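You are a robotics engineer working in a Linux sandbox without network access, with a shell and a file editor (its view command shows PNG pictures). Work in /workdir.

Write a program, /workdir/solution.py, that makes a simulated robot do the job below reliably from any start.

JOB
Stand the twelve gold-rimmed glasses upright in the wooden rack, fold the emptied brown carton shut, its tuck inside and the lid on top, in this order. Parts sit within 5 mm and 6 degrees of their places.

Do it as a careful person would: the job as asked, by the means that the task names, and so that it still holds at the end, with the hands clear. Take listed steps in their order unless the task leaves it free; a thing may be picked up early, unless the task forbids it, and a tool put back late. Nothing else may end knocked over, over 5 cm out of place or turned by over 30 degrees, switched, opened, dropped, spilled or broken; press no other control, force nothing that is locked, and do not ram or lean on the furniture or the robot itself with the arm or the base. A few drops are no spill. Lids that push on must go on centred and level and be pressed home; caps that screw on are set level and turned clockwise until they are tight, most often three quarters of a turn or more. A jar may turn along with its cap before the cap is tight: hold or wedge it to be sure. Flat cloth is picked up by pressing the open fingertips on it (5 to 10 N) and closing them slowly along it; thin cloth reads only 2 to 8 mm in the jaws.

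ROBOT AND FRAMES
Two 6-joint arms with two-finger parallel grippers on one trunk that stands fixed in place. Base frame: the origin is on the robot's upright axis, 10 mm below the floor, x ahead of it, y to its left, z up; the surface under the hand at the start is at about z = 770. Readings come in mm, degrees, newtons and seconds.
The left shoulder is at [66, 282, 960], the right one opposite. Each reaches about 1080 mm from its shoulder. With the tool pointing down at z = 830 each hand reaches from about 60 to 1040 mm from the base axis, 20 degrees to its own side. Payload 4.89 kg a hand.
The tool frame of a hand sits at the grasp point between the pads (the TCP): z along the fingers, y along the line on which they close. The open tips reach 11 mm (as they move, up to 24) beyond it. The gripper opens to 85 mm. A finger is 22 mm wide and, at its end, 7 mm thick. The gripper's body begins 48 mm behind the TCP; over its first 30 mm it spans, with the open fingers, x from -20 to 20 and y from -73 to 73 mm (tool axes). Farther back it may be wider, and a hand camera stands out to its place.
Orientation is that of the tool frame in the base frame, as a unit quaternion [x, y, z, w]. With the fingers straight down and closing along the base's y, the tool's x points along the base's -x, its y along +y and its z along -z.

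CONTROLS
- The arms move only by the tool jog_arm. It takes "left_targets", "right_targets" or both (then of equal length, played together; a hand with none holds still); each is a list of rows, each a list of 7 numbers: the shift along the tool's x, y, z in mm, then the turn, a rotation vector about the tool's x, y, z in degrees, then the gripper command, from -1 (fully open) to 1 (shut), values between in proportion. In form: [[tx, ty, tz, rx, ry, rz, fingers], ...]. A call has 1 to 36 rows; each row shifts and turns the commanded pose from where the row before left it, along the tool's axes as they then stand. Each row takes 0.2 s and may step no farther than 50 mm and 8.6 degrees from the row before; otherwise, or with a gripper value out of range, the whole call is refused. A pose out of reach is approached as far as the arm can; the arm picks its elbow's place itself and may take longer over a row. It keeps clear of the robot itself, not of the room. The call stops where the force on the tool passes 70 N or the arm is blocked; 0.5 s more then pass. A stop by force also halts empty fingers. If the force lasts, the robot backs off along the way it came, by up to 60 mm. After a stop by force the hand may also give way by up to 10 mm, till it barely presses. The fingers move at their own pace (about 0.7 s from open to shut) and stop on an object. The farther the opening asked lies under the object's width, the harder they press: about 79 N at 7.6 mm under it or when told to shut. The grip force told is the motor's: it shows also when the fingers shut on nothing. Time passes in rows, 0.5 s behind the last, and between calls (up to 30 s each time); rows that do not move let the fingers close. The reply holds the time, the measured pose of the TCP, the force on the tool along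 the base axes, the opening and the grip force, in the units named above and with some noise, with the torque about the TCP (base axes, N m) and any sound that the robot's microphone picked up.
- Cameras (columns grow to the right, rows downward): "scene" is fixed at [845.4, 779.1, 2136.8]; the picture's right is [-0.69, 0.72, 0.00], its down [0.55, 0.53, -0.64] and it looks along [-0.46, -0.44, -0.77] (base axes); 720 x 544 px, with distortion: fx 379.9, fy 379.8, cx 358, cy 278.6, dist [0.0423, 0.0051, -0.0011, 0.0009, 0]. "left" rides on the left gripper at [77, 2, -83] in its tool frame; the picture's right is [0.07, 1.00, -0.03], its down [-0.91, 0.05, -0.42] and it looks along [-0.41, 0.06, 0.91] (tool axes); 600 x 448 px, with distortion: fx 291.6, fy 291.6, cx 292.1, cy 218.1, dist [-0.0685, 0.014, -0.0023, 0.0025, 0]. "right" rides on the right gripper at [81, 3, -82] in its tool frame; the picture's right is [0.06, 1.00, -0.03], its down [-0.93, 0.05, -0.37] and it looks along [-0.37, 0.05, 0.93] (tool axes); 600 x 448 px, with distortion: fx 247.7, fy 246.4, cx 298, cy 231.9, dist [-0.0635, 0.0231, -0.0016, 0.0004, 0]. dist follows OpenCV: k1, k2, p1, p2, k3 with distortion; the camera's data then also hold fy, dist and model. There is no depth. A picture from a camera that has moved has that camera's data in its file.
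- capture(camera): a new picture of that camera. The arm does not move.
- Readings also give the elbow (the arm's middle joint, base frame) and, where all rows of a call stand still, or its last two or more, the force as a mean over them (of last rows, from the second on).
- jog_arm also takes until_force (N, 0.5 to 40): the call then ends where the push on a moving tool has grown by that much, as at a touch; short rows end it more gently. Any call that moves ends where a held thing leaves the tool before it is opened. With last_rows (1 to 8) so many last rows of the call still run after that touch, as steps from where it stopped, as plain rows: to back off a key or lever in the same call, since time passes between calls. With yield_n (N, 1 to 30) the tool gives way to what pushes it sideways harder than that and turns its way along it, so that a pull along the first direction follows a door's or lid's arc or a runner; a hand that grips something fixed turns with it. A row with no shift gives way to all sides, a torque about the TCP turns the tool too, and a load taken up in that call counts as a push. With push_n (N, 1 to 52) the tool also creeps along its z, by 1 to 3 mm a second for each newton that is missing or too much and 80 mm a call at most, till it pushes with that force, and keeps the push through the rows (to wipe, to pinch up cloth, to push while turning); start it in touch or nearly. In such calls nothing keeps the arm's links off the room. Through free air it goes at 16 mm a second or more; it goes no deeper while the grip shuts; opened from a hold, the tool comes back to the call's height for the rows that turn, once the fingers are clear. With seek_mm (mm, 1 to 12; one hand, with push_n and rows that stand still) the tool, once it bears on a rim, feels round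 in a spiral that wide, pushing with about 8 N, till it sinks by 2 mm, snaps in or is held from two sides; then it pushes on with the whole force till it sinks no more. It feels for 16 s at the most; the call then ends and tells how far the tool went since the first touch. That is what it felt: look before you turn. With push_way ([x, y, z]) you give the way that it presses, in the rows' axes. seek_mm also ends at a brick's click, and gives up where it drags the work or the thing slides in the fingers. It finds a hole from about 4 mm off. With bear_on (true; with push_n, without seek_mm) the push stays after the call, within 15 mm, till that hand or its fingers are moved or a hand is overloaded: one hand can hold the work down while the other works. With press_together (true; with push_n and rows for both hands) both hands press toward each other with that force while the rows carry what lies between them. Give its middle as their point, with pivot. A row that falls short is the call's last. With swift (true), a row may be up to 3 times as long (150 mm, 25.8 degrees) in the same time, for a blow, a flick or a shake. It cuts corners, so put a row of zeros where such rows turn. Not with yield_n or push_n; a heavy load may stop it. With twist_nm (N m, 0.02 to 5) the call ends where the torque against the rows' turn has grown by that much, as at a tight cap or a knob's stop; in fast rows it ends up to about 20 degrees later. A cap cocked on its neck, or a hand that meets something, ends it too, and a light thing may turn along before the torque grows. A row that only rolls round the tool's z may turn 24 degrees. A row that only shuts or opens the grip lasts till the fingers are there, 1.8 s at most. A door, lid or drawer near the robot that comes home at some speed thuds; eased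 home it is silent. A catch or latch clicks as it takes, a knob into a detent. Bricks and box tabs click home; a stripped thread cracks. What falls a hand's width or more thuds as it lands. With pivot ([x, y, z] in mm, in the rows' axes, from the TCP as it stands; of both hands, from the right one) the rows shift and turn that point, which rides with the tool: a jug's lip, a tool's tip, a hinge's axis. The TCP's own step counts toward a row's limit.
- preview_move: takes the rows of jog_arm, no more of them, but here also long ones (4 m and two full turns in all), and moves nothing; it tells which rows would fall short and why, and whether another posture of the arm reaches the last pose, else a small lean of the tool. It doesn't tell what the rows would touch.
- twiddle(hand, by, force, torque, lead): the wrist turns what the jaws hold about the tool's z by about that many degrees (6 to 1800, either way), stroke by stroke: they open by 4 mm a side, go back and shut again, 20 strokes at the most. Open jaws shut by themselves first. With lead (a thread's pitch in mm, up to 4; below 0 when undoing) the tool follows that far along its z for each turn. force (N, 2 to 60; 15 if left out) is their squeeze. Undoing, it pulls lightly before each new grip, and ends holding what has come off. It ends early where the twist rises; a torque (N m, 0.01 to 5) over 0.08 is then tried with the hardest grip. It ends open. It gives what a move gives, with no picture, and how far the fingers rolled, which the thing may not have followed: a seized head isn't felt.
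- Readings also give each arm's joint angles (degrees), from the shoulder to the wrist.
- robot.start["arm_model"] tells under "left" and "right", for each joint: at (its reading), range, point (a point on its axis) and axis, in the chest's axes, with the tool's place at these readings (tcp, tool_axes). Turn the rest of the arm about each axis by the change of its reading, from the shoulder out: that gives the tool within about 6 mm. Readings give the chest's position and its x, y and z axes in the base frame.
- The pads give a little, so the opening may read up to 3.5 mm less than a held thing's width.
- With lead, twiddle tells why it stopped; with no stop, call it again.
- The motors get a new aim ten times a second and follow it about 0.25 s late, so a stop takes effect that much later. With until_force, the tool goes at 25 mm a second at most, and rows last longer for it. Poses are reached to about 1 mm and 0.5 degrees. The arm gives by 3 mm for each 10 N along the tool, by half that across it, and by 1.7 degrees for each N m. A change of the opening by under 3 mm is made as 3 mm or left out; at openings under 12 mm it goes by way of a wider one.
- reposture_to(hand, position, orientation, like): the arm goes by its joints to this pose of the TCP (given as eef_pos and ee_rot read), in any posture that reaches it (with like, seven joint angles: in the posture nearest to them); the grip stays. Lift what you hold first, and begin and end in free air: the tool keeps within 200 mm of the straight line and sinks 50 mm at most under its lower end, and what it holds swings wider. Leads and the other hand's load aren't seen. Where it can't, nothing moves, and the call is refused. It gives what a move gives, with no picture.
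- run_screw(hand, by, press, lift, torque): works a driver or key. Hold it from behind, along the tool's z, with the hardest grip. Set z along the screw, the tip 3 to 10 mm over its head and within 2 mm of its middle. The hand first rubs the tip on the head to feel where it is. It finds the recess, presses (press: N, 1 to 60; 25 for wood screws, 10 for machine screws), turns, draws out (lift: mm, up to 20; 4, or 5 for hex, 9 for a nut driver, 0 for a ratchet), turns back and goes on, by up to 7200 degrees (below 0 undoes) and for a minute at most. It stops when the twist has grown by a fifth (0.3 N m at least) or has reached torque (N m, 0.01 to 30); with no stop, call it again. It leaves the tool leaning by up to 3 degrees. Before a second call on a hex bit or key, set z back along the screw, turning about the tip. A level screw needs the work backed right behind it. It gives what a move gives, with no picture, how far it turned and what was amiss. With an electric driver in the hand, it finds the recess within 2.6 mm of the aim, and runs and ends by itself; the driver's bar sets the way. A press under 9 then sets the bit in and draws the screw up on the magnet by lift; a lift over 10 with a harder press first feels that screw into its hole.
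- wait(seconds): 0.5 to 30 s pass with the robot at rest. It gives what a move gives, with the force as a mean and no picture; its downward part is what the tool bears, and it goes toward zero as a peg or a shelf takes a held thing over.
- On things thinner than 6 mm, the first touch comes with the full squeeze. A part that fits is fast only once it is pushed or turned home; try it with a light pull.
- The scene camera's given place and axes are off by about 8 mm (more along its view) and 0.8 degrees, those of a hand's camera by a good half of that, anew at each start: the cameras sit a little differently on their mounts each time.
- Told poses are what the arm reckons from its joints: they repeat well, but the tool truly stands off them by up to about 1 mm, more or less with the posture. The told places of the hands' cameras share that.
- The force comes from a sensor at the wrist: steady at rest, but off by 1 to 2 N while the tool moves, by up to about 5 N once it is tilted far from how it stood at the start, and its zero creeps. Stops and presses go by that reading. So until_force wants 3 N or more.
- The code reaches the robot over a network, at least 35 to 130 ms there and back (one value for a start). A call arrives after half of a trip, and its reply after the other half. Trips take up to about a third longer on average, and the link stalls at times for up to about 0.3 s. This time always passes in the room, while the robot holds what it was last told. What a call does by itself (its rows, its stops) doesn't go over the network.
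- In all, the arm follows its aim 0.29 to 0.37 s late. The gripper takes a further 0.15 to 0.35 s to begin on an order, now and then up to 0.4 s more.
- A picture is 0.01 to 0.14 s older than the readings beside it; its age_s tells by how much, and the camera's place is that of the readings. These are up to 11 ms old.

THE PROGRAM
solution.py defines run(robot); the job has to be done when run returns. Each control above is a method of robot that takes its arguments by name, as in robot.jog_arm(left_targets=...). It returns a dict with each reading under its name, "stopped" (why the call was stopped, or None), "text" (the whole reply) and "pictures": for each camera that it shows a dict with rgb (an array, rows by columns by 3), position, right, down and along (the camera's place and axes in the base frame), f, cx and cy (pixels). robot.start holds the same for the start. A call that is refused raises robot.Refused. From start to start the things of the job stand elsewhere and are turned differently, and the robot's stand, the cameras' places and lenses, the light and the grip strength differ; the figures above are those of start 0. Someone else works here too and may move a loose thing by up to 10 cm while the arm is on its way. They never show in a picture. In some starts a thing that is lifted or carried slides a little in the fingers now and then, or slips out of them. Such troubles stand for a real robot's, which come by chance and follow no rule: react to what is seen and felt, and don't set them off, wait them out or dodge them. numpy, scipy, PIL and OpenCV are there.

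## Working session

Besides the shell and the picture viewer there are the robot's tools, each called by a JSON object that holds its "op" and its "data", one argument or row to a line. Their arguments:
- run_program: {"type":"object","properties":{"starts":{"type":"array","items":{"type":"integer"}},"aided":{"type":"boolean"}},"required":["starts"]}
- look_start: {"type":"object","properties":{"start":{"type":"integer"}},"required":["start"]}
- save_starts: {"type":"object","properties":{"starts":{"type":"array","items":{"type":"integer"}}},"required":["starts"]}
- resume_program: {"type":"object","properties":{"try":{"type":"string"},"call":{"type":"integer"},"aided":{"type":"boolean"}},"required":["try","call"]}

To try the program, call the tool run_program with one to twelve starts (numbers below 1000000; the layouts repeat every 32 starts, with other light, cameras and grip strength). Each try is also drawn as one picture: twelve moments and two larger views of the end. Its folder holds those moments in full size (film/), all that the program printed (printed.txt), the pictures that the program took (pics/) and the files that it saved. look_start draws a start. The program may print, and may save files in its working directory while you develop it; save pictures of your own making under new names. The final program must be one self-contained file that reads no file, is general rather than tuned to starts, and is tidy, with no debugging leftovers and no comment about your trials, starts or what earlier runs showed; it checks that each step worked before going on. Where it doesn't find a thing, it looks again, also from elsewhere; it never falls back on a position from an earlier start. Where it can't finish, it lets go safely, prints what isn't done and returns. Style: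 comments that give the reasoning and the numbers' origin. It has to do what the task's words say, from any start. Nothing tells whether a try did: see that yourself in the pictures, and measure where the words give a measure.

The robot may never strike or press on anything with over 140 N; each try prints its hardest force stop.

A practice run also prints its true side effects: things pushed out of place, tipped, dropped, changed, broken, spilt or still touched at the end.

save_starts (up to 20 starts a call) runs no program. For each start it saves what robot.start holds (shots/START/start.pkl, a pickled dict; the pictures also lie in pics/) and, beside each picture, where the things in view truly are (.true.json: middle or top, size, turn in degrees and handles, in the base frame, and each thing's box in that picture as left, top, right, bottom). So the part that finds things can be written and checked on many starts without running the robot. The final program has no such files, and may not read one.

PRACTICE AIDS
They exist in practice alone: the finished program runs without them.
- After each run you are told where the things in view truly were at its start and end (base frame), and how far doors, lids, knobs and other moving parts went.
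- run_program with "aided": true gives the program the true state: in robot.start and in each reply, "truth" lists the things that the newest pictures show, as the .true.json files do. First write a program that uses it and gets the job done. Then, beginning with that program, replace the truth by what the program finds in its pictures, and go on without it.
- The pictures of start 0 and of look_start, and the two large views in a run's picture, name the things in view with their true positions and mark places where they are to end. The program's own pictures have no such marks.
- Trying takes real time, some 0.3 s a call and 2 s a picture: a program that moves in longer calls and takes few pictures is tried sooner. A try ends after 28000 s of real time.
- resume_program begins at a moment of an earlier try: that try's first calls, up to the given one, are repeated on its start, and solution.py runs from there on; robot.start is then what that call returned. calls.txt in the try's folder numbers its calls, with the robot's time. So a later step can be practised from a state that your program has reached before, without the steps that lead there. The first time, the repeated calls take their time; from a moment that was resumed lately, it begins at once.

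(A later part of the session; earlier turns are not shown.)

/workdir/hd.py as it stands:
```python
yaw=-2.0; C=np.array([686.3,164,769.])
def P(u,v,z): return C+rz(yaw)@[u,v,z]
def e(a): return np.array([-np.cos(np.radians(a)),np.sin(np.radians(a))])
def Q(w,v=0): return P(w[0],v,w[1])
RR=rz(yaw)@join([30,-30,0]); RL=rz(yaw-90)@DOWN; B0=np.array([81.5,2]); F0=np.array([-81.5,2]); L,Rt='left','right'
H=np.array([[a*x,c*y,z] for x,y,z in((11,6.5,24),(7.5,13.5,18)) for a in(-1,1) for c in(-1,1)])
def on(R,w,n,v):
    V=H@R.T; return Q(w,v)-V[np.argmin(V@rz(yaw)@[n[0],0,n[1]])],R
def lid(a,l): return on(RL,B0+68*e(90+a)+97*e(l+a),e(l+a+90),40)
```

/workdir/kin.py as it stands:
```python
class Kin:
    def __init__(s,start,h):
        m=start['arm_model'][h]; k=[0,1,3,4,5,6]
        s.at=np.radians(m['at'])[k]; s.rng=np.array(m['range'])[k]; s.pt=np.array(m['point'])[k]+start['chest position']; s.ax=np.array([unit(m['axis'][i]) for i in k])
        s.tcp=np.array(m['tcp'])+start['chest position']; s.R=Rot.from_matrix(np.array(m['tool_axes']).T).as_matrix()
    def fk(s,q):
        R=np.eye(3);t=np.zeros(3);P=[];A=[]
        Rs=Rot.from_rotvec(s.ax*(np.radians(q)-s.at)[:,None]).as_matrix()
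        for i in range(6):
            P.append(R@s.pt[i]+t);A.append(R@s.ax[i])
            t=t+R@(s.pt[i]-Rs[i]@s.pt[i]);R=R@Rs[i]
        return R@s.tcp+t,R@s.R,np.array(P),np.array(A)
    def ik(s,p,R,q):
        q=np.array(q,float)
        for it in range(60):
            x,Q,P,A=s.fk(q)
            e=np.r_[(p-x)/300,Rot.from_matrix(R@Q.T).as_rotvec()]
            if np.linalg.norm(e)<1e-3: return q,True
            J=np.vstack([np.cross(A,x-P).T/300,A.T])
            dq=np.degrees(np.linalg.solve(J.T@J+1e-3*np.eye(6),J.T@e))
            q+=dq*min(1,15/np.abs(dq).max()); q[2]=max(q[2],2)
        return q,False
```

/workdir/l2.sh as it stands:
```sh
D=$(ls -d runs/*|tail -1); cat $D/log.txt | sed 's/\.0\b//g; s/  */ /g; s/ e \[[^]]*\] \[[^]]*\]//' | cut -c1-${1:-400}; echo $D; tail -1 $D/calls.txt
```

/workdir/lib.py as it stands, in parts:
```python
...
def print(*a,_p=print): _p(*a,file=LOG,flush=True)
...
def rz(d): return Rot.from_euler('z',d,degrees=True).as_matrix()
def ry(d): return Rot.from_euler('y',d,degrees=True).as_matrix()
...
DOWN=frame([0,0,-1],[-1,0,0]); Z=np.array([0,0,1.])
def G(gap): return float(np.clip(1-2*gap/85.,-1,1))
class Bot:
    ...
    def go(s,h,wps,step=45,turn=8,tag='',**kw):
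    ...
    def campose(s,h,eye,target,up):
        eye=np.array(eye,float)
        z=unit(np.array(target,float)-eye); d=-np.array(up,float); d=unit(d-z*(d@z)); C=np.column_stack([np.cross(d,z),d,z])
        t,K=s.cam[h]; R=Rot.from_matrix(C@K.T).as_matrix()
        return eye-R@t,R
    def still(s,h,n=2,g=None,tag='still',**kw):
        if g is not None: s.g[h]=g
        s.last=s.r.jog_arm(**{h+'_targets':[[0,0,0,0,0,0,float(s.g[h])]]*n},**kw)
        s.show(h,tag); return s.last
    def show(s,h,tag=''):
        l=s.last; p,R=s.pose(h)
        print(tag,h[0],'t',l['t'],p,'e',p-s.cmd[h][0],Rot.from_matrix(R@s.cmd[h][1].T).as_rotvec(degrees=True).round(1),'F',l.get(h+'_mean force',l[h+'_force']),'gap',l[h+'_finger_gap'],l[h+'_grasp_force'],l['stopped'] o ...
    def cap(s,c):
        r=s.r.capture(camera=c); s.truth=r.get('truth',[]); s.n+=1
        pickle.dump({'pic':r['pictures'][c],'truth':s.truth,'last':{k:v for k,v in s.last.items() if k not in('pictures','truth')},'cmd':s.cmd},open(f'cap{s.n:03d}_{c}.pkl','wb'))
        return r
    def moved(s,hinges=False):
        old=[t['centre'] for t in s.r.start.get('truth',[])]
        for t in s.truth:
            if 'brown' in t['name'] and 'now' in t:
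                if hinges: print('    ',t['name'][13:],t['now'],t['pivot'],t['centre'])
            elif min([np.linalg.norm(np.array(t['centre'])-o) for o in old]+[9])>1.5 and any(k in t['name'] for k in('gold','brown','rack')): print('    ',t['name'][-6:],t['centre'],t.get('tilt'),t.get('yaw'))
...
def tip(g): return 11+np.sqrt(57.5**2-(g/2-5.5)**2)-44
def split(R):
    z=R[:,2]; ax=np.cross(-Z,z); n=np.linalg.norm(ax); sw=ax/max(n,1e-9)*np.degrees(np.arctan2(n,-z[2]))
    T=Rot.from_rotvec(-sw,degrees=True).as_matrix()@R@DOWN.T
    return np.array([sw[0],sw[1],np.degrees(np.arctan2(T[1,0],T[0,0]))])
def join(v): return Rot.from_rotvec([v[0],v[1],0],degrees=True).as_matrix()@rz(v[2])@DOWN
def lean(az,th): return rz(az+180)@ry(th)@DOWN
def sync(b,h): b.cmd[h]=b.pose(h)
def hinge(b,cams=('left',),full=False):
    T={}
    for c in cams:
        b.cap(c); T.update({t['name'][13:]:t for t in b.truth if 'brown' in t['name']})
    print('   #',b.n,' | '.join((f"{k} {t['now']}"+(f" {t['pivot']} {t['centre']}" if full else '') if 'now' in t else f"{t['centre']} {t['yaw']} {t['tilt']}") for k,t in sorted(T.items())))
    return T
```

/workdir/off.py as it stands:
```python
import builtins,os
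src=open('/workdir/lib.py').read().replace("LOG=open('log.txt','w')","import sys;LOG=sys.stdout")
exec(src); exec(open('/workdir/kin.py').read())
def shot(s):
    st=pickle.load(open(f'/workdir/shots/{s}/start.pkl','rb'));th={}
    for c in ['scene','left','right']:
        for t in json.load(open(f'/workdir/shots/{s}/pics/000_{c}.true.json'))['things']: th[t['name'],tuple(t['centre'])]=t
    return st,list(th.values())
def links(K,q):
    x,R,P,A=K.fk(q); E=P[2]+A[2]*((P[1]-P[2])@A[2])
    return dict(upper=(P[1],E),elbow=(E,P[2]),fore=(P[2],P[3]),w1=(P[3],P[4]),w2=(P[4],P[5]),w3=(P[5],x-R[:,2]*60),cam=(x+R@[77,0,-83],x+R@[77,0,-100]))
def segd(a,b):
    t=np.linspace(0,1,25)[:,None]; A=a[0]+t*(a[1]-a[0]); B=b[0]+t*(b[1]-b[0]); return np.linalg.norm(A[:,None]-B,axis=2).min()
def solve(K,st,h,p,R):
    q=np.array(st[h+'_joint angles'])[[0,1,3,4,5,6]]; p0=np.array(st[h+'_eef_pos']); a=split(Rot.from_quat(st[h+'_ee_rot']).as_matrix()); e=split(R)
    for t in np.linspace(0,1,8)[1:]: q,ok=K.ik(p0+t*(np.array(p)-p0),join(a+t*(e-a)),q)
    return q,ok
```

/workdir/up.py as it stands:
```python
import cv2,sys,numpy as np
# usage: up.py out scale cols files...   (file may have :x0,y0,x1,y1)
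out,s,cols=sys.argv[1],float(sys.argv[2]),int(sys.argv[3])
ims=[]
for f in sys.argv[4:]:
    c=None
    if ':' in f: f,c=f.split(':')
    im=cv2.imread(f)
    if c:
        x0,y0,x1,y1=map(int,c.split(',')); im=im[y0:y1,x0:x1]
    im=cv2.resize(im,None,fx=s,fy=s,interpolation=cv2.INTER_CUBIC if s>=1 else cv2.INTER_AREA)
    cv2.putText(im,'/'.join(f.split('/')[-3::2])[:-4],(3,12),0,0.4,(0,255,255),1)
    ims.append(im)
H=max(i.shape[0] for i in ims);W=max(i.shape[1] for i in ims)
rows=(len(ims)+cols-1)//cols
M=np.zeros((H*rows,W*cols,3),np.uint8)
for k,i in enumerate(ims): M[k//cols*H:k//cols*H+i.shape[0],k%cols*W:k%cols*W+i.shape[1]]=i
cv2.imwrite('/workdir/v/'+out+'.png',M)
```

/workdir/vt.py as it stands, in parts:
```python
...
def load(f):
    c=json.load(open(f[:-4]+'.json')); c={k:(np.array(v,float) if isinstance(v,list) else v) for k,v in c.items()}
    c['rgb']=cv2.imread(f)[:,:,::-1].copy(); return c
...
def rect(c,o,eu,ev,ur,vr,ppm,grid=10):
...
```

View /workdir/v/lay0.png

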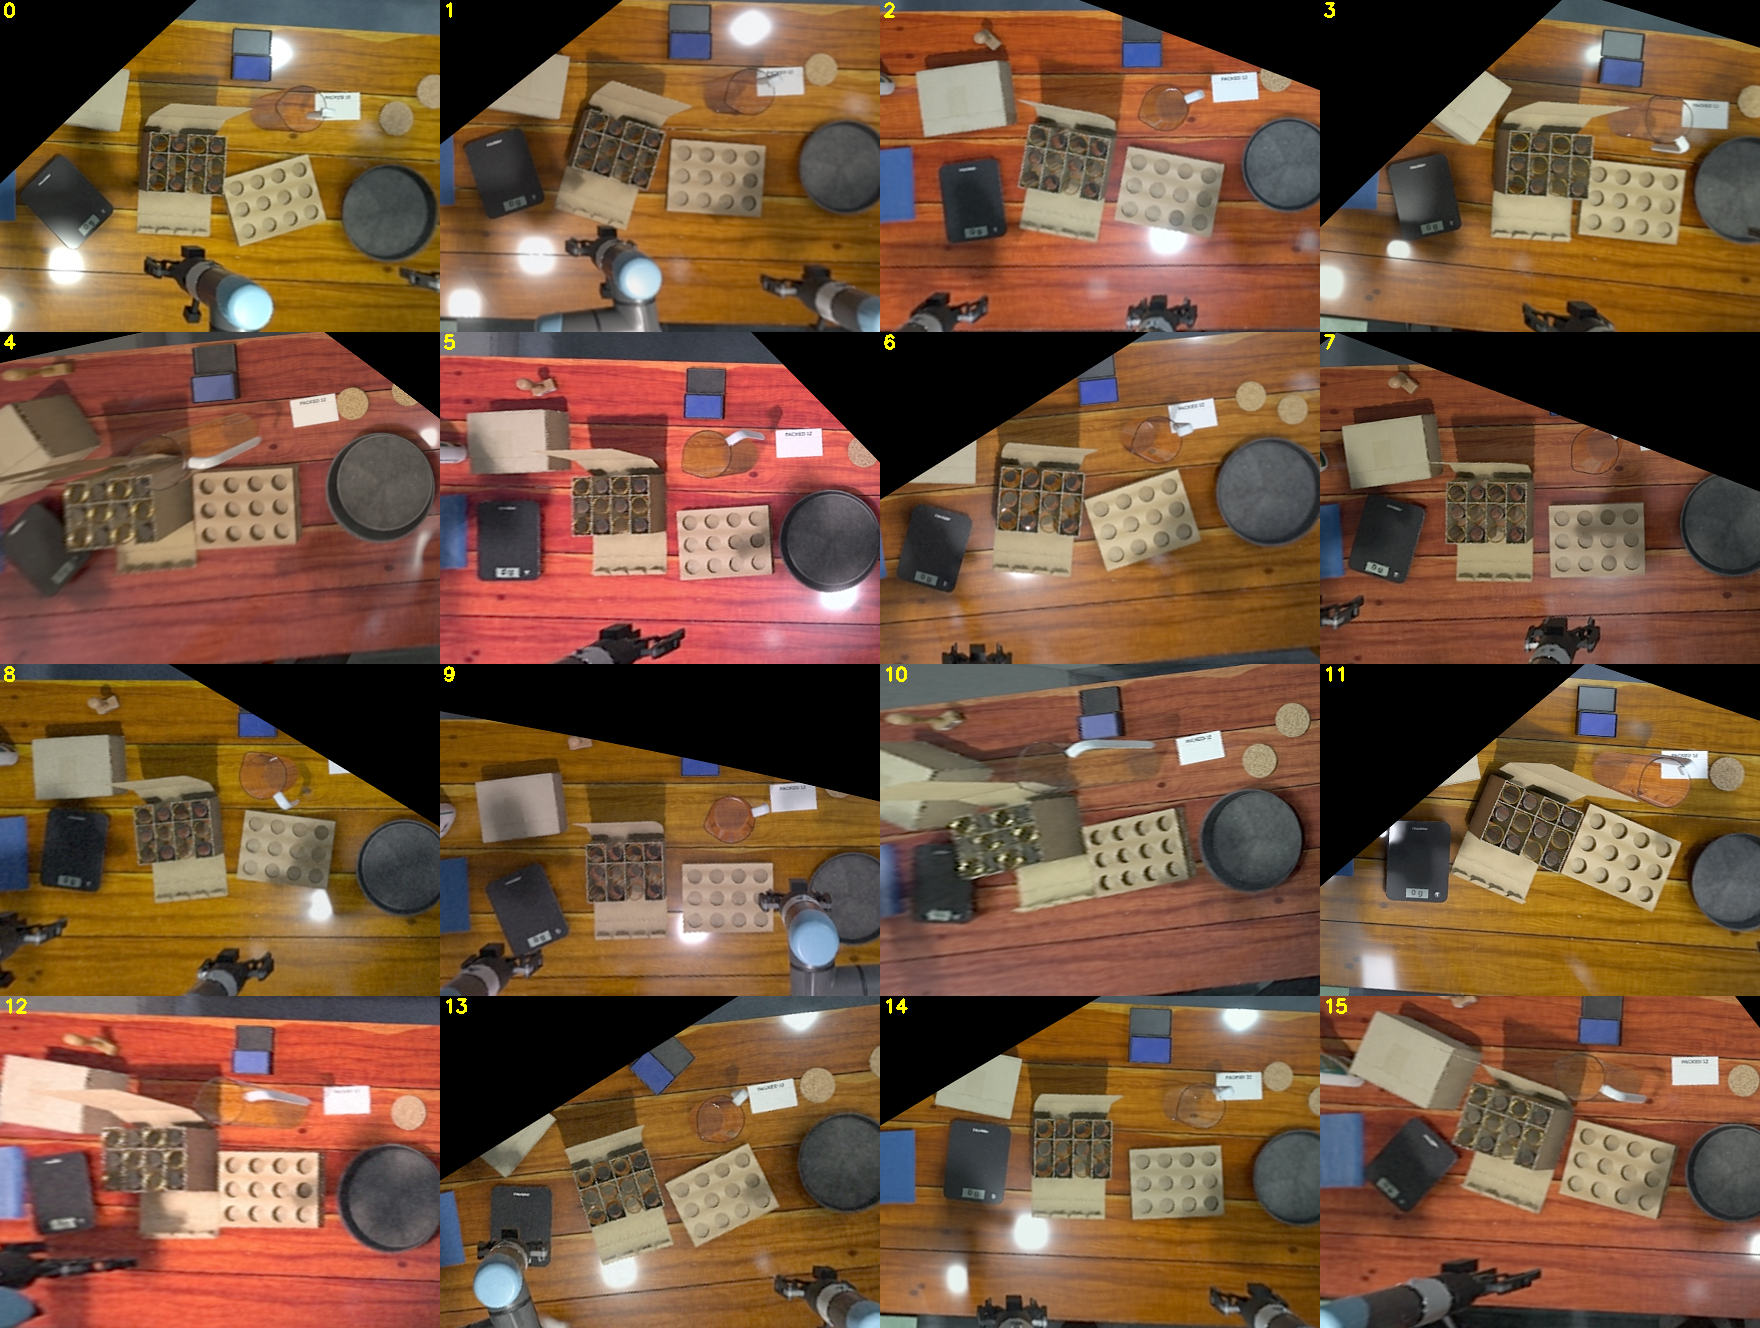

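```bash
cd /workdir && cat > e27.py <<'E'
def run(robot):
    b=Bot(robot); L,Rt='left','right'
    pk=np.array([694,-105,769+18])+rz(16)@[-62.5,-31,0]
    R=rz(16)@DOWN
    b.go(Rt,[(pk+Z*80,R,1)]); sync(b,Rt)
    b.go(Rt,[(pk+Z*(24-6),R)],step=15)
    b.go(Rt,[(pk+Z*(24-6)+[-60,0,0],R)],step=10)
    b.go(Rt,[(pk+Z*(24-6)+[-170,0,0],R)],step=10)
    b.go(Rt,[(pk+Z*(150)+[-170,0,0],R)])
E
cat lib.py e27.py > solution.py
```

```text
(no output)
```

{"op": "run_program", "data": {
  "starts": [0],
  "aided": true
}}

```text
start 0: the program ran to its end; ended at 11 s after 5 calls; force stops 0; side effects: none; picture: runs/042_start0/film.png
truly, at the start (base frame, mm): wooden glass rack middle [694.0, -105.0, 778.0], turned -74.0 degrees; gold-rimmed shot glass middle [853.0, 236.0, 803.0], turned -93.0 degrees; gold-rimmed shot glass middle [850.0, 185.0, 803.0], turned -93.0 degrees; gold-rimmed shot glass middle [848.0, 134.0, 803.0], turned -93.0 degrees; gold-rimmed shot glass middle [845.0, 82.0, 803.0], turned -93.0 degrees; gold-rimmed shot glass middle [800.0, 239.0, 803.0], turned -93.0 degrees; gold-rimmed shot glass middle [798.0, 188.0, 803.0], turned -93.0 degrees; gold-rimmed shot glass middle [795.0, 136.0, 803.0], turned -93.0 degrees; gold-rimmed shot glass middle [792.0, 85.0, 803.0], turned -93.0 degrees; gold-rimmed shot glass middle [748.0, 242.0, 803.0], turned -93.0 degrees; gold-rimmed shot glass middle [745.0, 190.0, 803.0], turned -93.0 degrees; gold-rimmed shot glass middle [742.0, 139.0, 803.0], turned -93.0 degrees; gold-rimmed shot glass middle [739.0, 88.0, 803.0], turned -93.0 degrees; brown carton middle [796.0, 162.0, 802.0], turned -93.0 degrees; kitchen scale tare button middle [664.0, 374.0, 789.0], slid to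 -0.0 (shut 0.0, open 2.0); brown carton slotted tuck middle [604.0, 172.0, 782.0], turned to 40.0 degrees (shut 0.0, open 80.0)
truly, at the end (base frame, mm): wooden glass rack middle [545.0, -122.0, 778.0], turned -91.0 degrees; gold-rimmed shot glass middle [853.0, 236.0, 803.0], turned -93.0 degrees; gold-rimmed shot glass middle [850.0, 185.0, 803.0], turned -93.0 degrees; gold-rimmed shot glass middle [848.0, 134.0, 803.0], turned -93.0 degrees; gold-rimmed shot glass middle [845.0, 82.0, 803.0], turned -93.0 degrees; gold-rimmed shot glass middle [800.0, 239.0, 803.0], turned -93.0 degrees; gold-rimmed shot glass middle [798.0, 188.0, 803.0], turned -93.0 degrees; gold-rimmed shot glass middle [795.0, 136.0, 803.0], turned -93.0 degrees; gold-rimmed shot glass middle [792.0, 85.0, 803.0], turned -93.0 degrees; gold-rimmed shot glass middle [748.0, 242.0, 803.0], turned -93.0 degrees; gold-rimmed shot glass middle [745.0, 190.0, 803.0], turned -93.0 degrees; gold-rimmed shot glass middle [742.0, 139.0, 803.0], turned -93.0 degrees; gold-rimmed shot glass middle [739.0, 88.0, 803.0], turned -93.0 degrees; brown carton middle [796.0, 162.0, 802.0], turned -93.0 degrees; kitchen scale tare button middle [664.0, 374.0, 789.0], slid to -0.0 (shut 0.0, open 2.0); brown carton slotted tuck middle [604.0, 172.0, 782.0], turned to 40.0 degrees (shut 0.0, open 80.0)
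truly, parts that move: kitchen scale tare button slides from 0 (shut) to 2 (open) mm: -0 at the start, -0 to -0 on the way, -0 at the end; brown carton slotted tuck turns from 0 (shut) to 80 (open) degrees: 40 at the start, 40 to 40 on the way, 40 at the end
```

View /workdir/v/lay1.png

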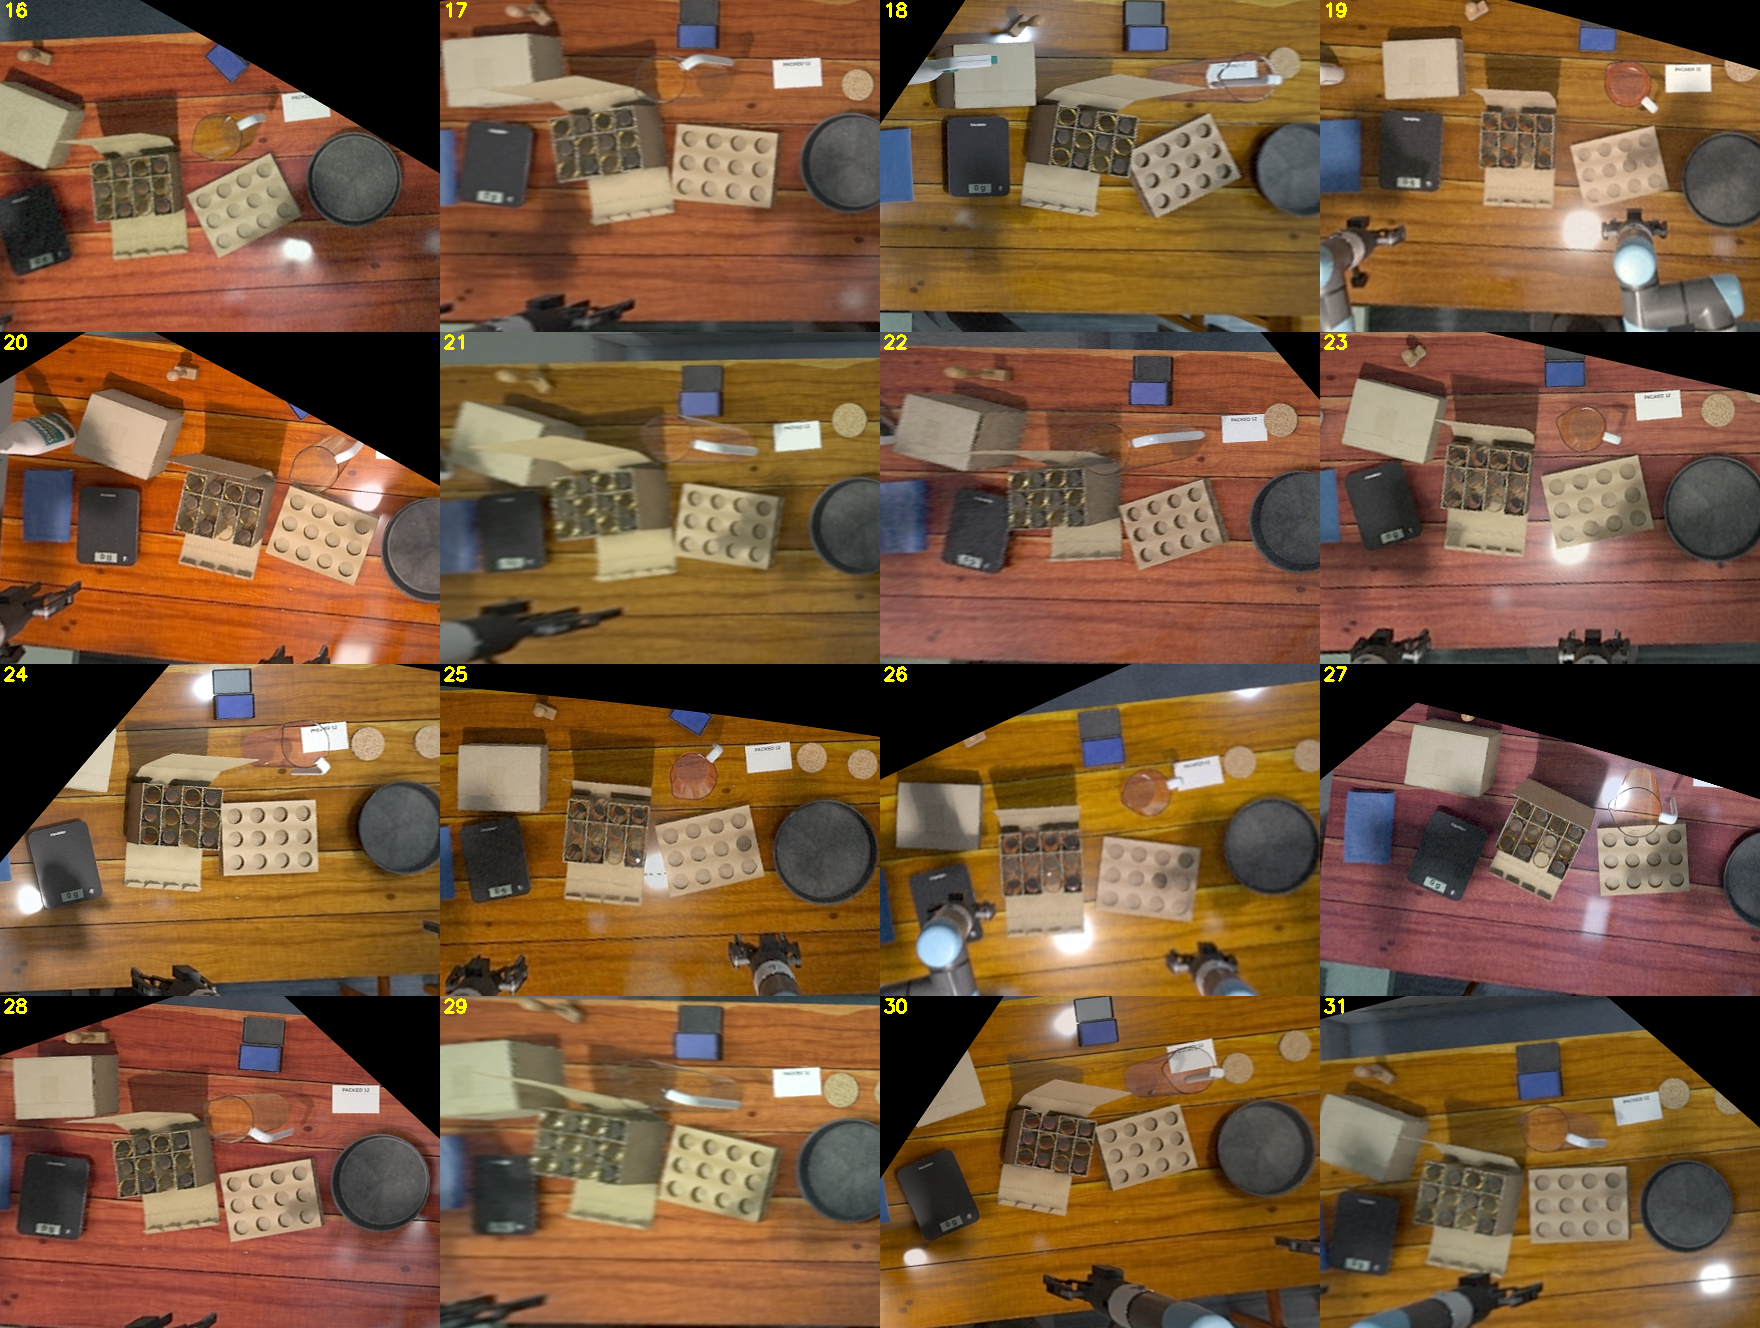

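```bash
cd /workdir && ./l2.sh 200; ls runs/014_start0/*.pkl | wc -l; grep CAP runs/014_start0/log.txt | awk '{printf "%s:%s:%s ", $2,substr($3,1,1),$4}'
```

```text
76
1:l:survey 2:r:survey 3:l:calib 4:l:calib 5:l:calib 6:l:calib 7:r:calib 8:r:calib 9:r:calib 10:r:calib 11:l:over 12:l:carry 13:l:hover 14:l:placed 15:l:over 16:l:carry 17:l:hover 18:l:placed 19:l:over 20:l:carry 21:l:hover 22:l:placed 23:l:over 24:l:carry 25:l:hover 26:l:placed 27:l:over 28:l:carry 29:l:hover 30:l:placed 31:l:over 32:l:carry 33:l:hover 34:l:placed 35:l:over 36:l:regrip 37:l:lifted 38:r:offer 39:r:carry 40:r:hover 41:r:placed 42:l:over 43:l:regrip 44:l:lifted 45:r:offer 46:r:carry 47:r:hover 48:r:placed 49:l:over 50:l:regrip 51:l:lifted 52:r:offer 53:r:carry 54:r:hover 55:r:placed 56:l:over 57:l:regrip 58:l:lifted 59:r:offer 60:r:carry 61:r:hover 62:r:placed 63:l:over 64:l:regrip 65:l:lifted 66:r:offer 67:r:carry 68:r:hover 69:r:placed 70:l:over 71:l:regrip 72:l:lifted 73:r:offer 74:s: 75:l:empty 76:s: bash: ./l2.sh: Permission denied
```

```bash
cd /workdir && sh l2.sh 200; cat > e28.py <<'E'
def run(robot):
    b=Bot(robot); b.g={L:1,Rt:1}
    b.show(L); b.show(Rt)
    b.go(L,[(b.cmd[L][0]+[0,0,7],b.cmd[L][1])]); b.still(L,3); hinge(b,(Rt,),False)
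    p,R=b.cmd[L]
    for k in (15,30,60,120):
        b.go(L,[(p+[-k,0,0],R)],step=5); hinge(b,(L,),False); b.moved()
    for a in (20,40):
        b.go(L,[(p+[-120,0,0],rz(a)@R)],step=5); hinge(b,(L,),False); b.moved()
    b.go(Rt,[b.campose(Rt,[520,-300,1000],[720,-280,780],[-1,0,0])]); sync(b,Rt); b.cap(Rt)
    K=np.array([694,-105,769.]); n=rz(16)@[0,1,0]
    R=lean(106,15)
    print(split(R))
    def T(d,z): return K+n*(-127.5-d)+Z*z-R@[-11,0,tip(70)]*1+R@[-22,0,0]*0
    b.go(Rt,[(T(26,120),R,G(70))]); sync(b,Rt); b.cap(Rt)
    b.go(Rt,[(T(26,50),R)]); b.go(Rt,[(T(26,4),R)],step=5,until_force=5)
    for d in (15,5,-10,-30): b.go(Rt,[(T(d,4),R)],step=5); b.cap(Rt); print([t for t in b.truth if 'rack' in t['name']])
E
cat lib.py hd.py e28.py > solution.py
```

```text
go r t 2.3 [ 642.2 -152.1 867.1] F [0.3, -0.2, 0.3] gap 0 58.2 
go r t 4.1 [ 642.7 -152.2 805.2] F [-0.1, -0.4, 0.4] gap 0 58.1 
go r t 6.3 [ 583. -151.9 805.3] F [2.7, -0.2, 0.7] gap 0 58 
go r t 9.4 [ 473.7 -151.9 805.3] F [2.3, -0.5, -0.1] gap 0 58.3 
go r t 10.8 [ 473.4 -151.7 937. ] F [-0.2, -0.2, -0.3] gap 0 57.8 
runs/042_start0
5 10.8 s jog_arm
```

{"op": "resume_program", "data": {
  "try": "runs/031_start0",
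  "call": 376,
  "aided": true
}}

```text
start 0: the program ran to its end; ended at 726 s after 29 calls; force stops 0; side effects: dozen carton lid is still touched; glass rack is still touched; picture: runs/043_start0/film.png
truly, at the start (base frame, mm): wooden glass rack middle [694.0, -105.0, 778.0], turned -74.0 degrees; gold-rimmed shot glass middle [853.0, 236.0, 803.0], turned -93.0 degrees; gold-rimmed shot glass middle [850.0, 185.0, 803.0], turned -93.0 degrees; gold-rimmed shot glass middle [848.0, 134.0, 803.0], turned -93.0 degrees; gold-rimmed shot glass middle [845.0, 82.0, 803.0], turned -93.0 degrees; gold-rimmed shot glass middle [800.0, 239.0, 803.0], turned -93.0 degrees; gold-rimmed shot glass middle [798.0, 188.0, 803.0], turned -93.0 degrees; gold-rimmed shot glass middle [795.0, 136.0, 803.0], turned -93.0 degrees; gold-rimmed shot glass middle [792.0, 85.0, 803.0], turned -93.0 degrees; gold-rimmed shot glass middle [748.0, 242.0, 803.0], turned -93.0 degrees; gold-rimmed shot glass middle [745.0, 190.0, 803.0], turned -93.0 degrees; gold-rimmed shot glass middle [742.0, 139.0, 803.0], turned -93.0 degrees; gold-rimmed shot glass middle [739.0, 88.0, 803.0], turned -93.0 degrees; brown carton middle [796.0, 162.0, 802.0], turned -93.0 degrees; kitchen scale tare button middle [664.0, 374.0, 789.0], slid to -0.0 (shut 0.0, open 2.0); brown carton slotted tuck middle [604.0, 172.0, 782.0], turned to 40.0 degrees (shut 0.0, open 80.0)
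truly, at the end (base frame, mm): wooden glass rack middle [682.0, -59.0, 778.0], turned -74.0 degrees; gold-rimmed shot glass middle [675.0, -30.0, 809.0], turned -94.0 degrees; gold-rimmed shot glass middle [706.0, -150.0, 809.0], turned 64.0 degrees; gold-rimmed shot glass middle [632.0, -106.0, 809.0], turned -94.0 degrees; gold-rimmed shot glass middle [646.0, -166.0, 809.0], turned 70.0 degrees; gold-rimmed shot glass middle [690.0, -90.0, 809.0], turned 62.0 degrees; gold-rimmed shot glass middle [612.0, -46.0, 809.0], turned -95.0 degrees; gold-rimmed shot glass middle [767.0, -133.0, 809.0], turned 63.0 degrees; gold-rimmed shot glass middle [715.0, 46.0, 809.0], turned -95.0 degrees; gold-rimmed shot glass middle [598.0, 12.0, 809.0], turned -95.0 degrees; gold-rimmed shot glass middle [751.0, -73.0, 809.0], turned 65.0 degrees; gold-rimmed shot glass middle [655.0, 29.0, 809.0], turned -95.0 degrees; gold-rimmed shot glass middle [733.0, -12.0, 809.0], turned 68.0 degrees; brown carton middle [569.0, 167.0, 802.0], turned -87.0 degrees; brown carton lid middle [588.0, 168.0, 839.0], turned to -0.0 degrees (shut 0.0, open 100.0); brown carton top flap middle [514.0, 165.0, 837.0], turned to -0.0 degrees (shut 0.0, open 100.0)
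truly, parts that move: kitchen scale tare button slides from 0 (shut) to 2 (open) mm: -0 at the start, -0 to -0 on the way, -0 at the end; brown carton slotted tuck turns from 0 (shut) to 80 (open) degrees: 40 at the start, 40 to 40 on the way, 40 at the end; brown carton lid turns from 0 (shut) to 100 (open) degrees: -0 at the start, -0 to -0 on the way, -0 at the end; brown carton top flap turns from 0 (shut) to 100 (open) degrees: -0 at the start, -0 to -0 on the way, -0 at the end
```

```bash
cd /workdir && sh l2.sh 160 | grep -v "glass \[" ; ls runs/043_start0/pics | tr '\n' ' '; python3 up.py a 1 2 $(ls runs/043_start0/pics/*right.png | sed -n '2p;3p;4p;7p')
```

```text
 l t 695.1 [674.3 218.1 862.6] F [4, 2.3, 30.8] gap 0 68.9 
 r t 695.1 [464.2 114.2 935.2] F [0.2, -2.8, 0] gap 0 63.6 
go l t 696.1 [673.1 218. 863.3] F [4.2, -0.1, 17] gap 0 68.9 
still l t 697.5 [672.9 218. 863.3] F [3.84, 0.14, 17.2] gap 0 68.7 
 # 1 [690, 168, 802] -88 0 | lid -0 | top flap -0
go l t 699.1 [658.2 217.5 863. ] F [4.3, 0.4, 17.4] gap 0 68.9 
 # 2 [676, 168, 802] -88 0 | lid -0 | top flap -0
 carton [676, 168, 802] 0 -88
go l t 700.7 [642.8 217.7 863.3] F [3.9, 0.2, 15.7] gap 0 68.8 
 # 3 [660, 168, 802] -88 0 | lid -0 | top flap -0
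 carton [660, 168, 802] 0 -88
go l t 702.8 [612.9 217.7 863.1] F [3.8, 1.3, 16.5] gap 0 68.8 
 # 4 [631, 168, 802] -88 0 | lid -0 | top flap -0
 carton [631, 168, 802] 0 -88
go l t 706.2 [552.1 217. 863.2] F [3.1, -0.4, 13.4] gap 0 68.7 
 # 5 [570, 167, 802] -88 0 | lid -0 | top flap -0
 carton [570, 167, 802] 0 -88
go l t 707.7 [551.7 217.1 863.2] F [0.5, 1.2, 15.5] gap 0 68.2 
 # 6 [570, 167, 802] -88 0 | lid -0 | top flap -0
 carton [570, 167, 802] 0 -88
go l t 709.2 [551.7 217. 863. ] F [1.8, -0.3, 14.6] gap 0 68.5 
 # 7 [570, 167, 802] -88 0 | lid -0 | top flap -0
 carton [570, 167, 802] 0 -88
go r t 712.3 [ 624.5 -305.7 953.4] F [-0.7, -1.6, 0] gap 0 62.7 
[ 14.42 4.13 -74. ]
go r t 715.3 [ 734.6 -245.7 907.4] F [0.4, -2, 0.1] gap 70.3 0.1 
go r t 716.7 [ 734.3 -246.9 837.7] F [0.3, -1.9, -0.3] gap 70.3 0.1 
go r t 719.5 [ 734.5 -247.1 792. ] F [0.2, -1.6, 0.1] gap 70.3 0.2 
go r t 720.9 [ 732.2 -239.2 792.6] F [2.2, -7.7, 0.3] gap 70.3 0.9 
[{'name': 'wooden glass rack', 'centre': [694, -102, 778], 'size': [255, 193, 18], 'yaw': -74, 'tilt': 0, 'foot_top_z': [769, 787]}]
go r t 722.4 [ 729.5 -229.9 792.5] F [2.5, -9.3, 1.9] gap 70.3 0.8 
[{'name': 'wooden glass rack', 'centre': [691, -93, 778], 'size': [255, 193, 18], 'yaw': -74, 'tilt': 0, 'foot_top_z': [769, 787]}]
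go r t 723.9 [ 725.7 -215.2 792.4] F [1.9, -7.6, -0.2] gap 70.3 0.7 
[{'name': 'wooden glass rack', 'centre': [687, -78, 778], 'size': [255, 193, 18], 'yaw': -74, 'tilt': 0, 'foot_top_z': [769, 787]}]
go r t 725.7 [ 720.1 -196. 792.7] F [2.5, -7.9, -0.4] gap 70.3 0.4 
[{'name': 'wooden glass rack', 'centre': [682, -59, 778], 'size': [255, 193, 18], 'yaw': -74, 'tilt': 0, 'foot_top_z': [769, 787]}]
runs/043_start0
405 725.8 s capture
438_right.json 438_right.png 440_left.json 440_left.png 442_left.json 442_left.png 444_left.json 444_left.png 446_left.json 446_left.png 448_left.json 448_left.png 450_left.json 450_left.png 452_right.json 452_right.png 454_right.json 454_right.png 458_right.json 458_right.png 460_right.json 460_right.png 462_right.json 462_right.png 464_right.json 464_right.png 
```

View /workdir/v/a.png

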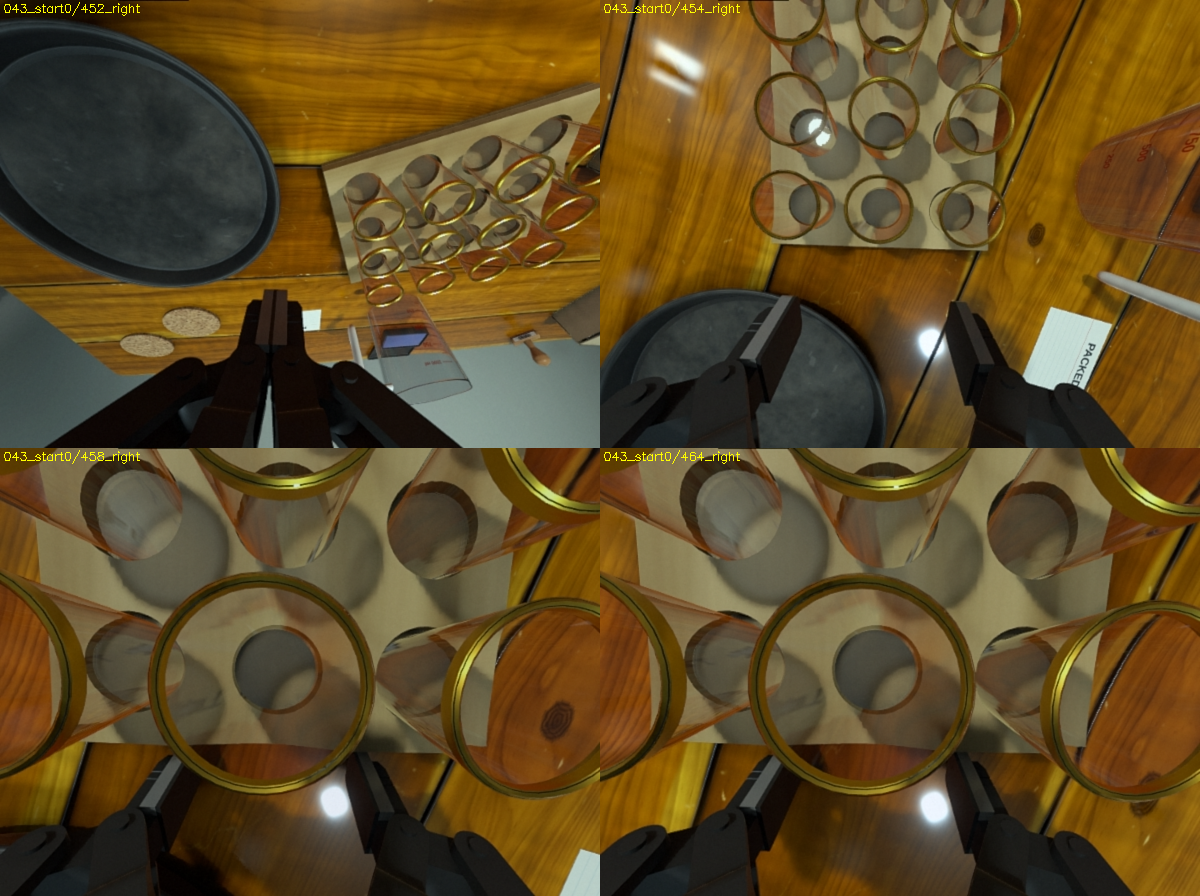

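```bash
cd /workdir && cat > t5.py <<'E'
import vt,cv2,numpy as np,glob
fs=['start0/pics/000_left.png']+sorted(glob.glob('runs/014_start0/pics/*left.png'))[1:2]
fs[0]='shots/0/pics/000_left.png'
ims=[vt.rect(vt.load(f),[0,0,789],[1,0,0],[0,1,0],(540,860),(300,620),2.4,20) for f in fs]
cv2.imwrite('v/a.png',np.clip(255*(np.hstack(ims)/255.)**.6,0,255).astype(np.uint8))
E
python3 t5.py; cat > t6.py <<'E'
exec(open('off.py').read())
st,tr=shot(0); KL,KR=Kin(st,'left'),Kin(st,'right')
def e(a): return np.array([-np.cos(np.radians(a)),np.sin(np.radians(a))])
for C,yaw in (([450,170,769],90),([400,250,769],115),([420,100,769],65),([560,170,769],90)):
    C=np.array(C,float); Rc=rz(yaw); F0=np.array([-81.5,2])
    def Q(w,v): return C+Rc@[w[0],v,w[1]]
    for a in (55,72):
        p,R=Q(F0+119*e(a)+31*e(a+90),77),Rc@ry(a)@rz(-90)@DOWN
        q,ok=solve(KL,st,'left',p,R); lk=links(KL,q)
        RR=Rc@join([0,-35,0]); q2,ok2=solve(KR,st,'right',Q(F0+76*e(a),-35)-RR@[0,0,24],RR); l2=links(KR,q2)
        print(C,yaw,a,ok,q.round(),[((x-C)@Rc).round() for x in KL.fk(q)[2][3:]],ok2,q2.round(),min(segd(x,y) for x in lk.values() for y in l2.values()).round())
    for R,w in ((Rc@rz(-90)@DOWN,(26,89)),(Rc@rz(-180)@DOWN,(-20,92)),(Rc@ry(15)@rz(-180)@DOWN,(-20,92))):
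        q,ok=solve(KL,st,'left',Q(w,40),R); lk=links(KL,q)
        q2,ok2=solve(KR,st,'right',Q((-67,68),-35)-RR@[0,0,24],RR); l2=links(KR,q2)
        print('   ',ok,q.round(),min((segd(x,y).round(),a,b) for a,x in lk.items() for b,y in l2.items() if not(a=='w3' and b=='w3')))
E
python3 t6.py
```

```text
[450. 170. 769.] 90 55 True [  7.  13. 146. 170.  36.  13.] [array([213., 158., 238.]), array([ 87., 175., 238.]), array([ -8.,  77., 199.])] True [ 22.  26. 119. 159.  58. -64.] 150.0
[450. 170. 769.] 90 72 True [ -5.  14. 151. 151.  19. -15.] [array([260., 184., 224.]), array([133., 174., 224.]), array([ 46.,  77., 169.])] True [ 24.  26. 116. 158.  58. -62.] 165.0
    True [ 14.   3. 133. 136.  90.  14.] (np.float64(186.0), 'w2', 'w3')
    True [ 20.   6. 129. 135.  90. -70.] (np.float64(153.0), 'w2', 'w3')
    True [ 11.   3. 135. 142.  75. -78.] (np.float64(178.0), 'w2', 'w3')
[400. 250. 769.] 115 55 True [  0.  18. 159. 208.  42.  40.] [array([225., 100., 204.]), array([111., 154., 204.]), array([ -8.,  77., 199.])] True [ 30.  35.  96. 135.  55. -84.] 150.0
[400. 250. 769.] 115 72 True [-17.  46. 168. 236.  19.  23.] [array([280., 152., 162.]), array([154., 169., 162.]), array([ 46.,  77., 169.])] True [ 31.  35.  95. 135.  55. -82.] 165.0
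    True [  6.  -9. 145. 135.  90.  31.] (np.float64(186.0), 'w2', 'w3')
    True [ 12.  -3. 139. 136.  90. -53.] (np.float64(153.0), 'w2', 'w3')
    True [  3.  -8. 148. 147.  77. -61.] (np.float64(178.0), 'w2', 'w3')
[420. 100. 769.] 65 55 True [ 14.   8. 140. 133.  36. -18.] [array([181., 196., 282.]), array([ 56., 172., 282.]), array([ -8.,  77., 199.])] True [ 22.  15. 143. 185.  67. -38.] 150.0
[420. 100. 769.] 65 72 True [  4.  12. 136. 101.  27. -51.] [array([236., 185., 273.]), array([117., 140., 273.]), array([ 46.,  77., 168.])] True [ 24.  16. 139. 183.  68. -36.] 165.0
    True [ 22.   6. 130. 136.  90.  -3.] (np.float64(186.0), 'w2', 'w3')
    True [ 28.   7. 128. 135.  90. -87.] (np.float64(153.0), 'w2', 'w3')
    True [ 20.   6. 131. 135.  75. -96.] (np.float64(178.0), 'w2', 'w3')
[560. 170. 769.] 90 55 True [  6.  21. 131. 160.  35.  10.] [array([210., 163., 242.]), array([ 84., 176., 242.]), array([ -8.,  77., 199.])] True [ 18.  34. 103. 148.  57. -69.] 150.0
[560. 170. 769.] 90 72 True [ -3.  23. 134. 147.  18. -11.] [array([262., 183., 218.]), array([135., 175., 218.]), array([ 46.,  77., 168.])] True [ 20.  34. 100. 148.  57. -67.] 165.0
    True [ 11.  15. 119. 134.  90.  11.] (np.float64(186.0), 'w2', 'w3')
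    True [ 16.  17. 115. 132.  90. -74.] (np.float64(153.0), 'w2', 'w3')
    True [  9.  15. 120. 138.  75. -81.] (np.float64(178.0), 'w2', 'w3')
```

View /workdir/v/a.png

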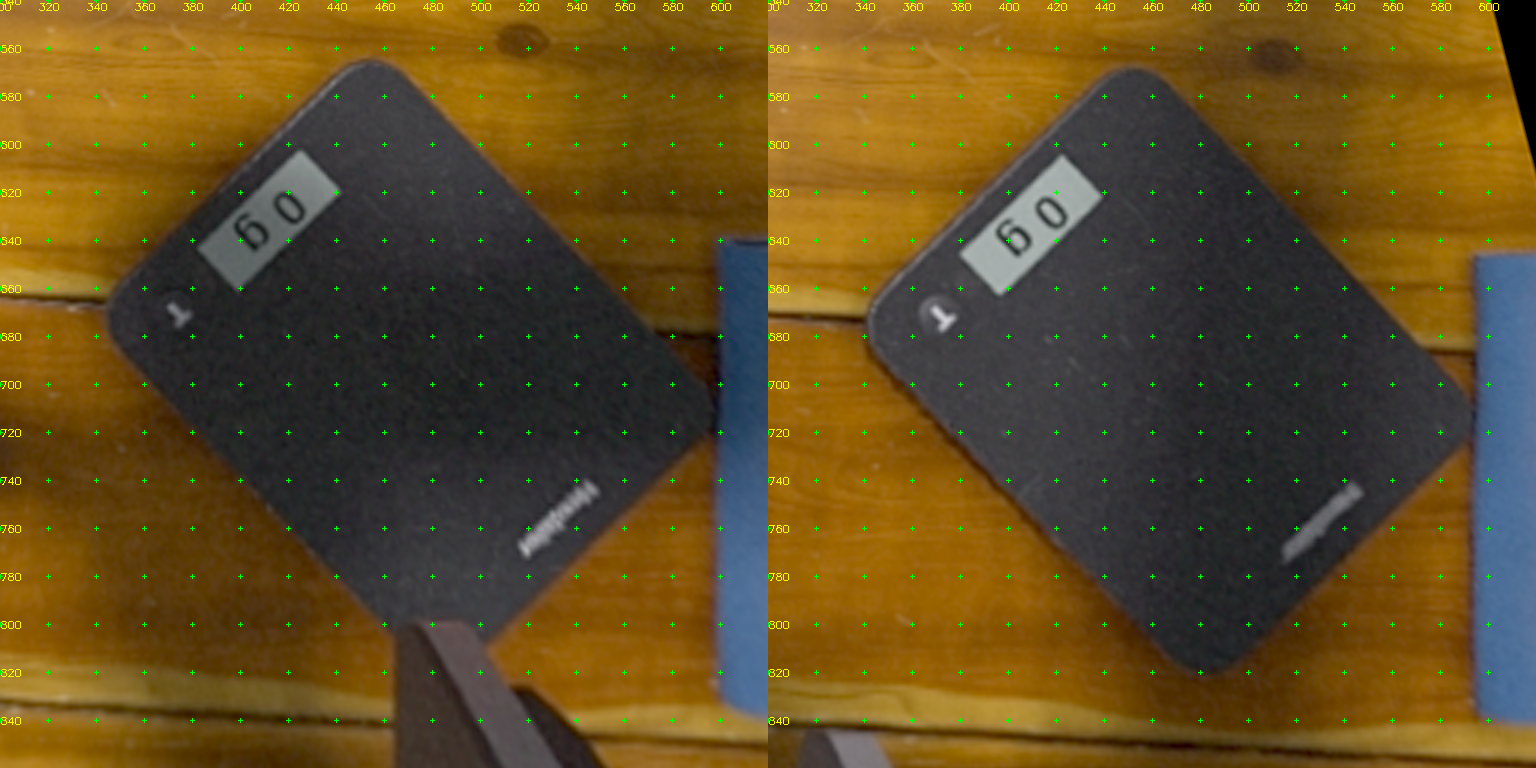

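```bash
cd /workdir && cat > e29.py <<'E'
def run(robot):
    b=Bot(robot); b.g={L:1,Rt:1}
    b.show(L); b.show(Rt)
    b.go(Rt,[on(RR,[-67,90],[0,1],-75)]); sync(b,Rt); b.go(Rt,[on(RR,[-30,90],[0,1],-80),on(RR,[-30,68],[0,1],-80)],step=10); b.still(Rt,3)
    p,R=b.cmd[L]; R2=rz(yaw-180)@DOWN
    b.go(L,[(p+[0,0,30],R),(P(-15,40,70+11+30),rz(-179)@DOWN,-1)]); sync(b,L); R2=b.cmd[L][1]
    b.go(L,[(P(-15,40,70+11-10),R2)],step=4,until_force=8); b.still(L,3); hinge(b,(L,))
    p,R=b.cmd[Rt]; b.go(Rt,[(p+[0,0,30],R),([500,-200,1000],R)])
    p,R=b.cmd[L]; p=p+[-170,0,0]
    b.go(L,[(p,R)],step=10); hinge(b,(L,),False)
    for a in (20,40,65,90):
        b.go(L,[(p,rz(a)@R)],turn=4); print(b.last['left_torque']); hinge(b,(L,),False)
E
cat lib.py hd.py e29.py > solution.py
```

```text
(no output)
```

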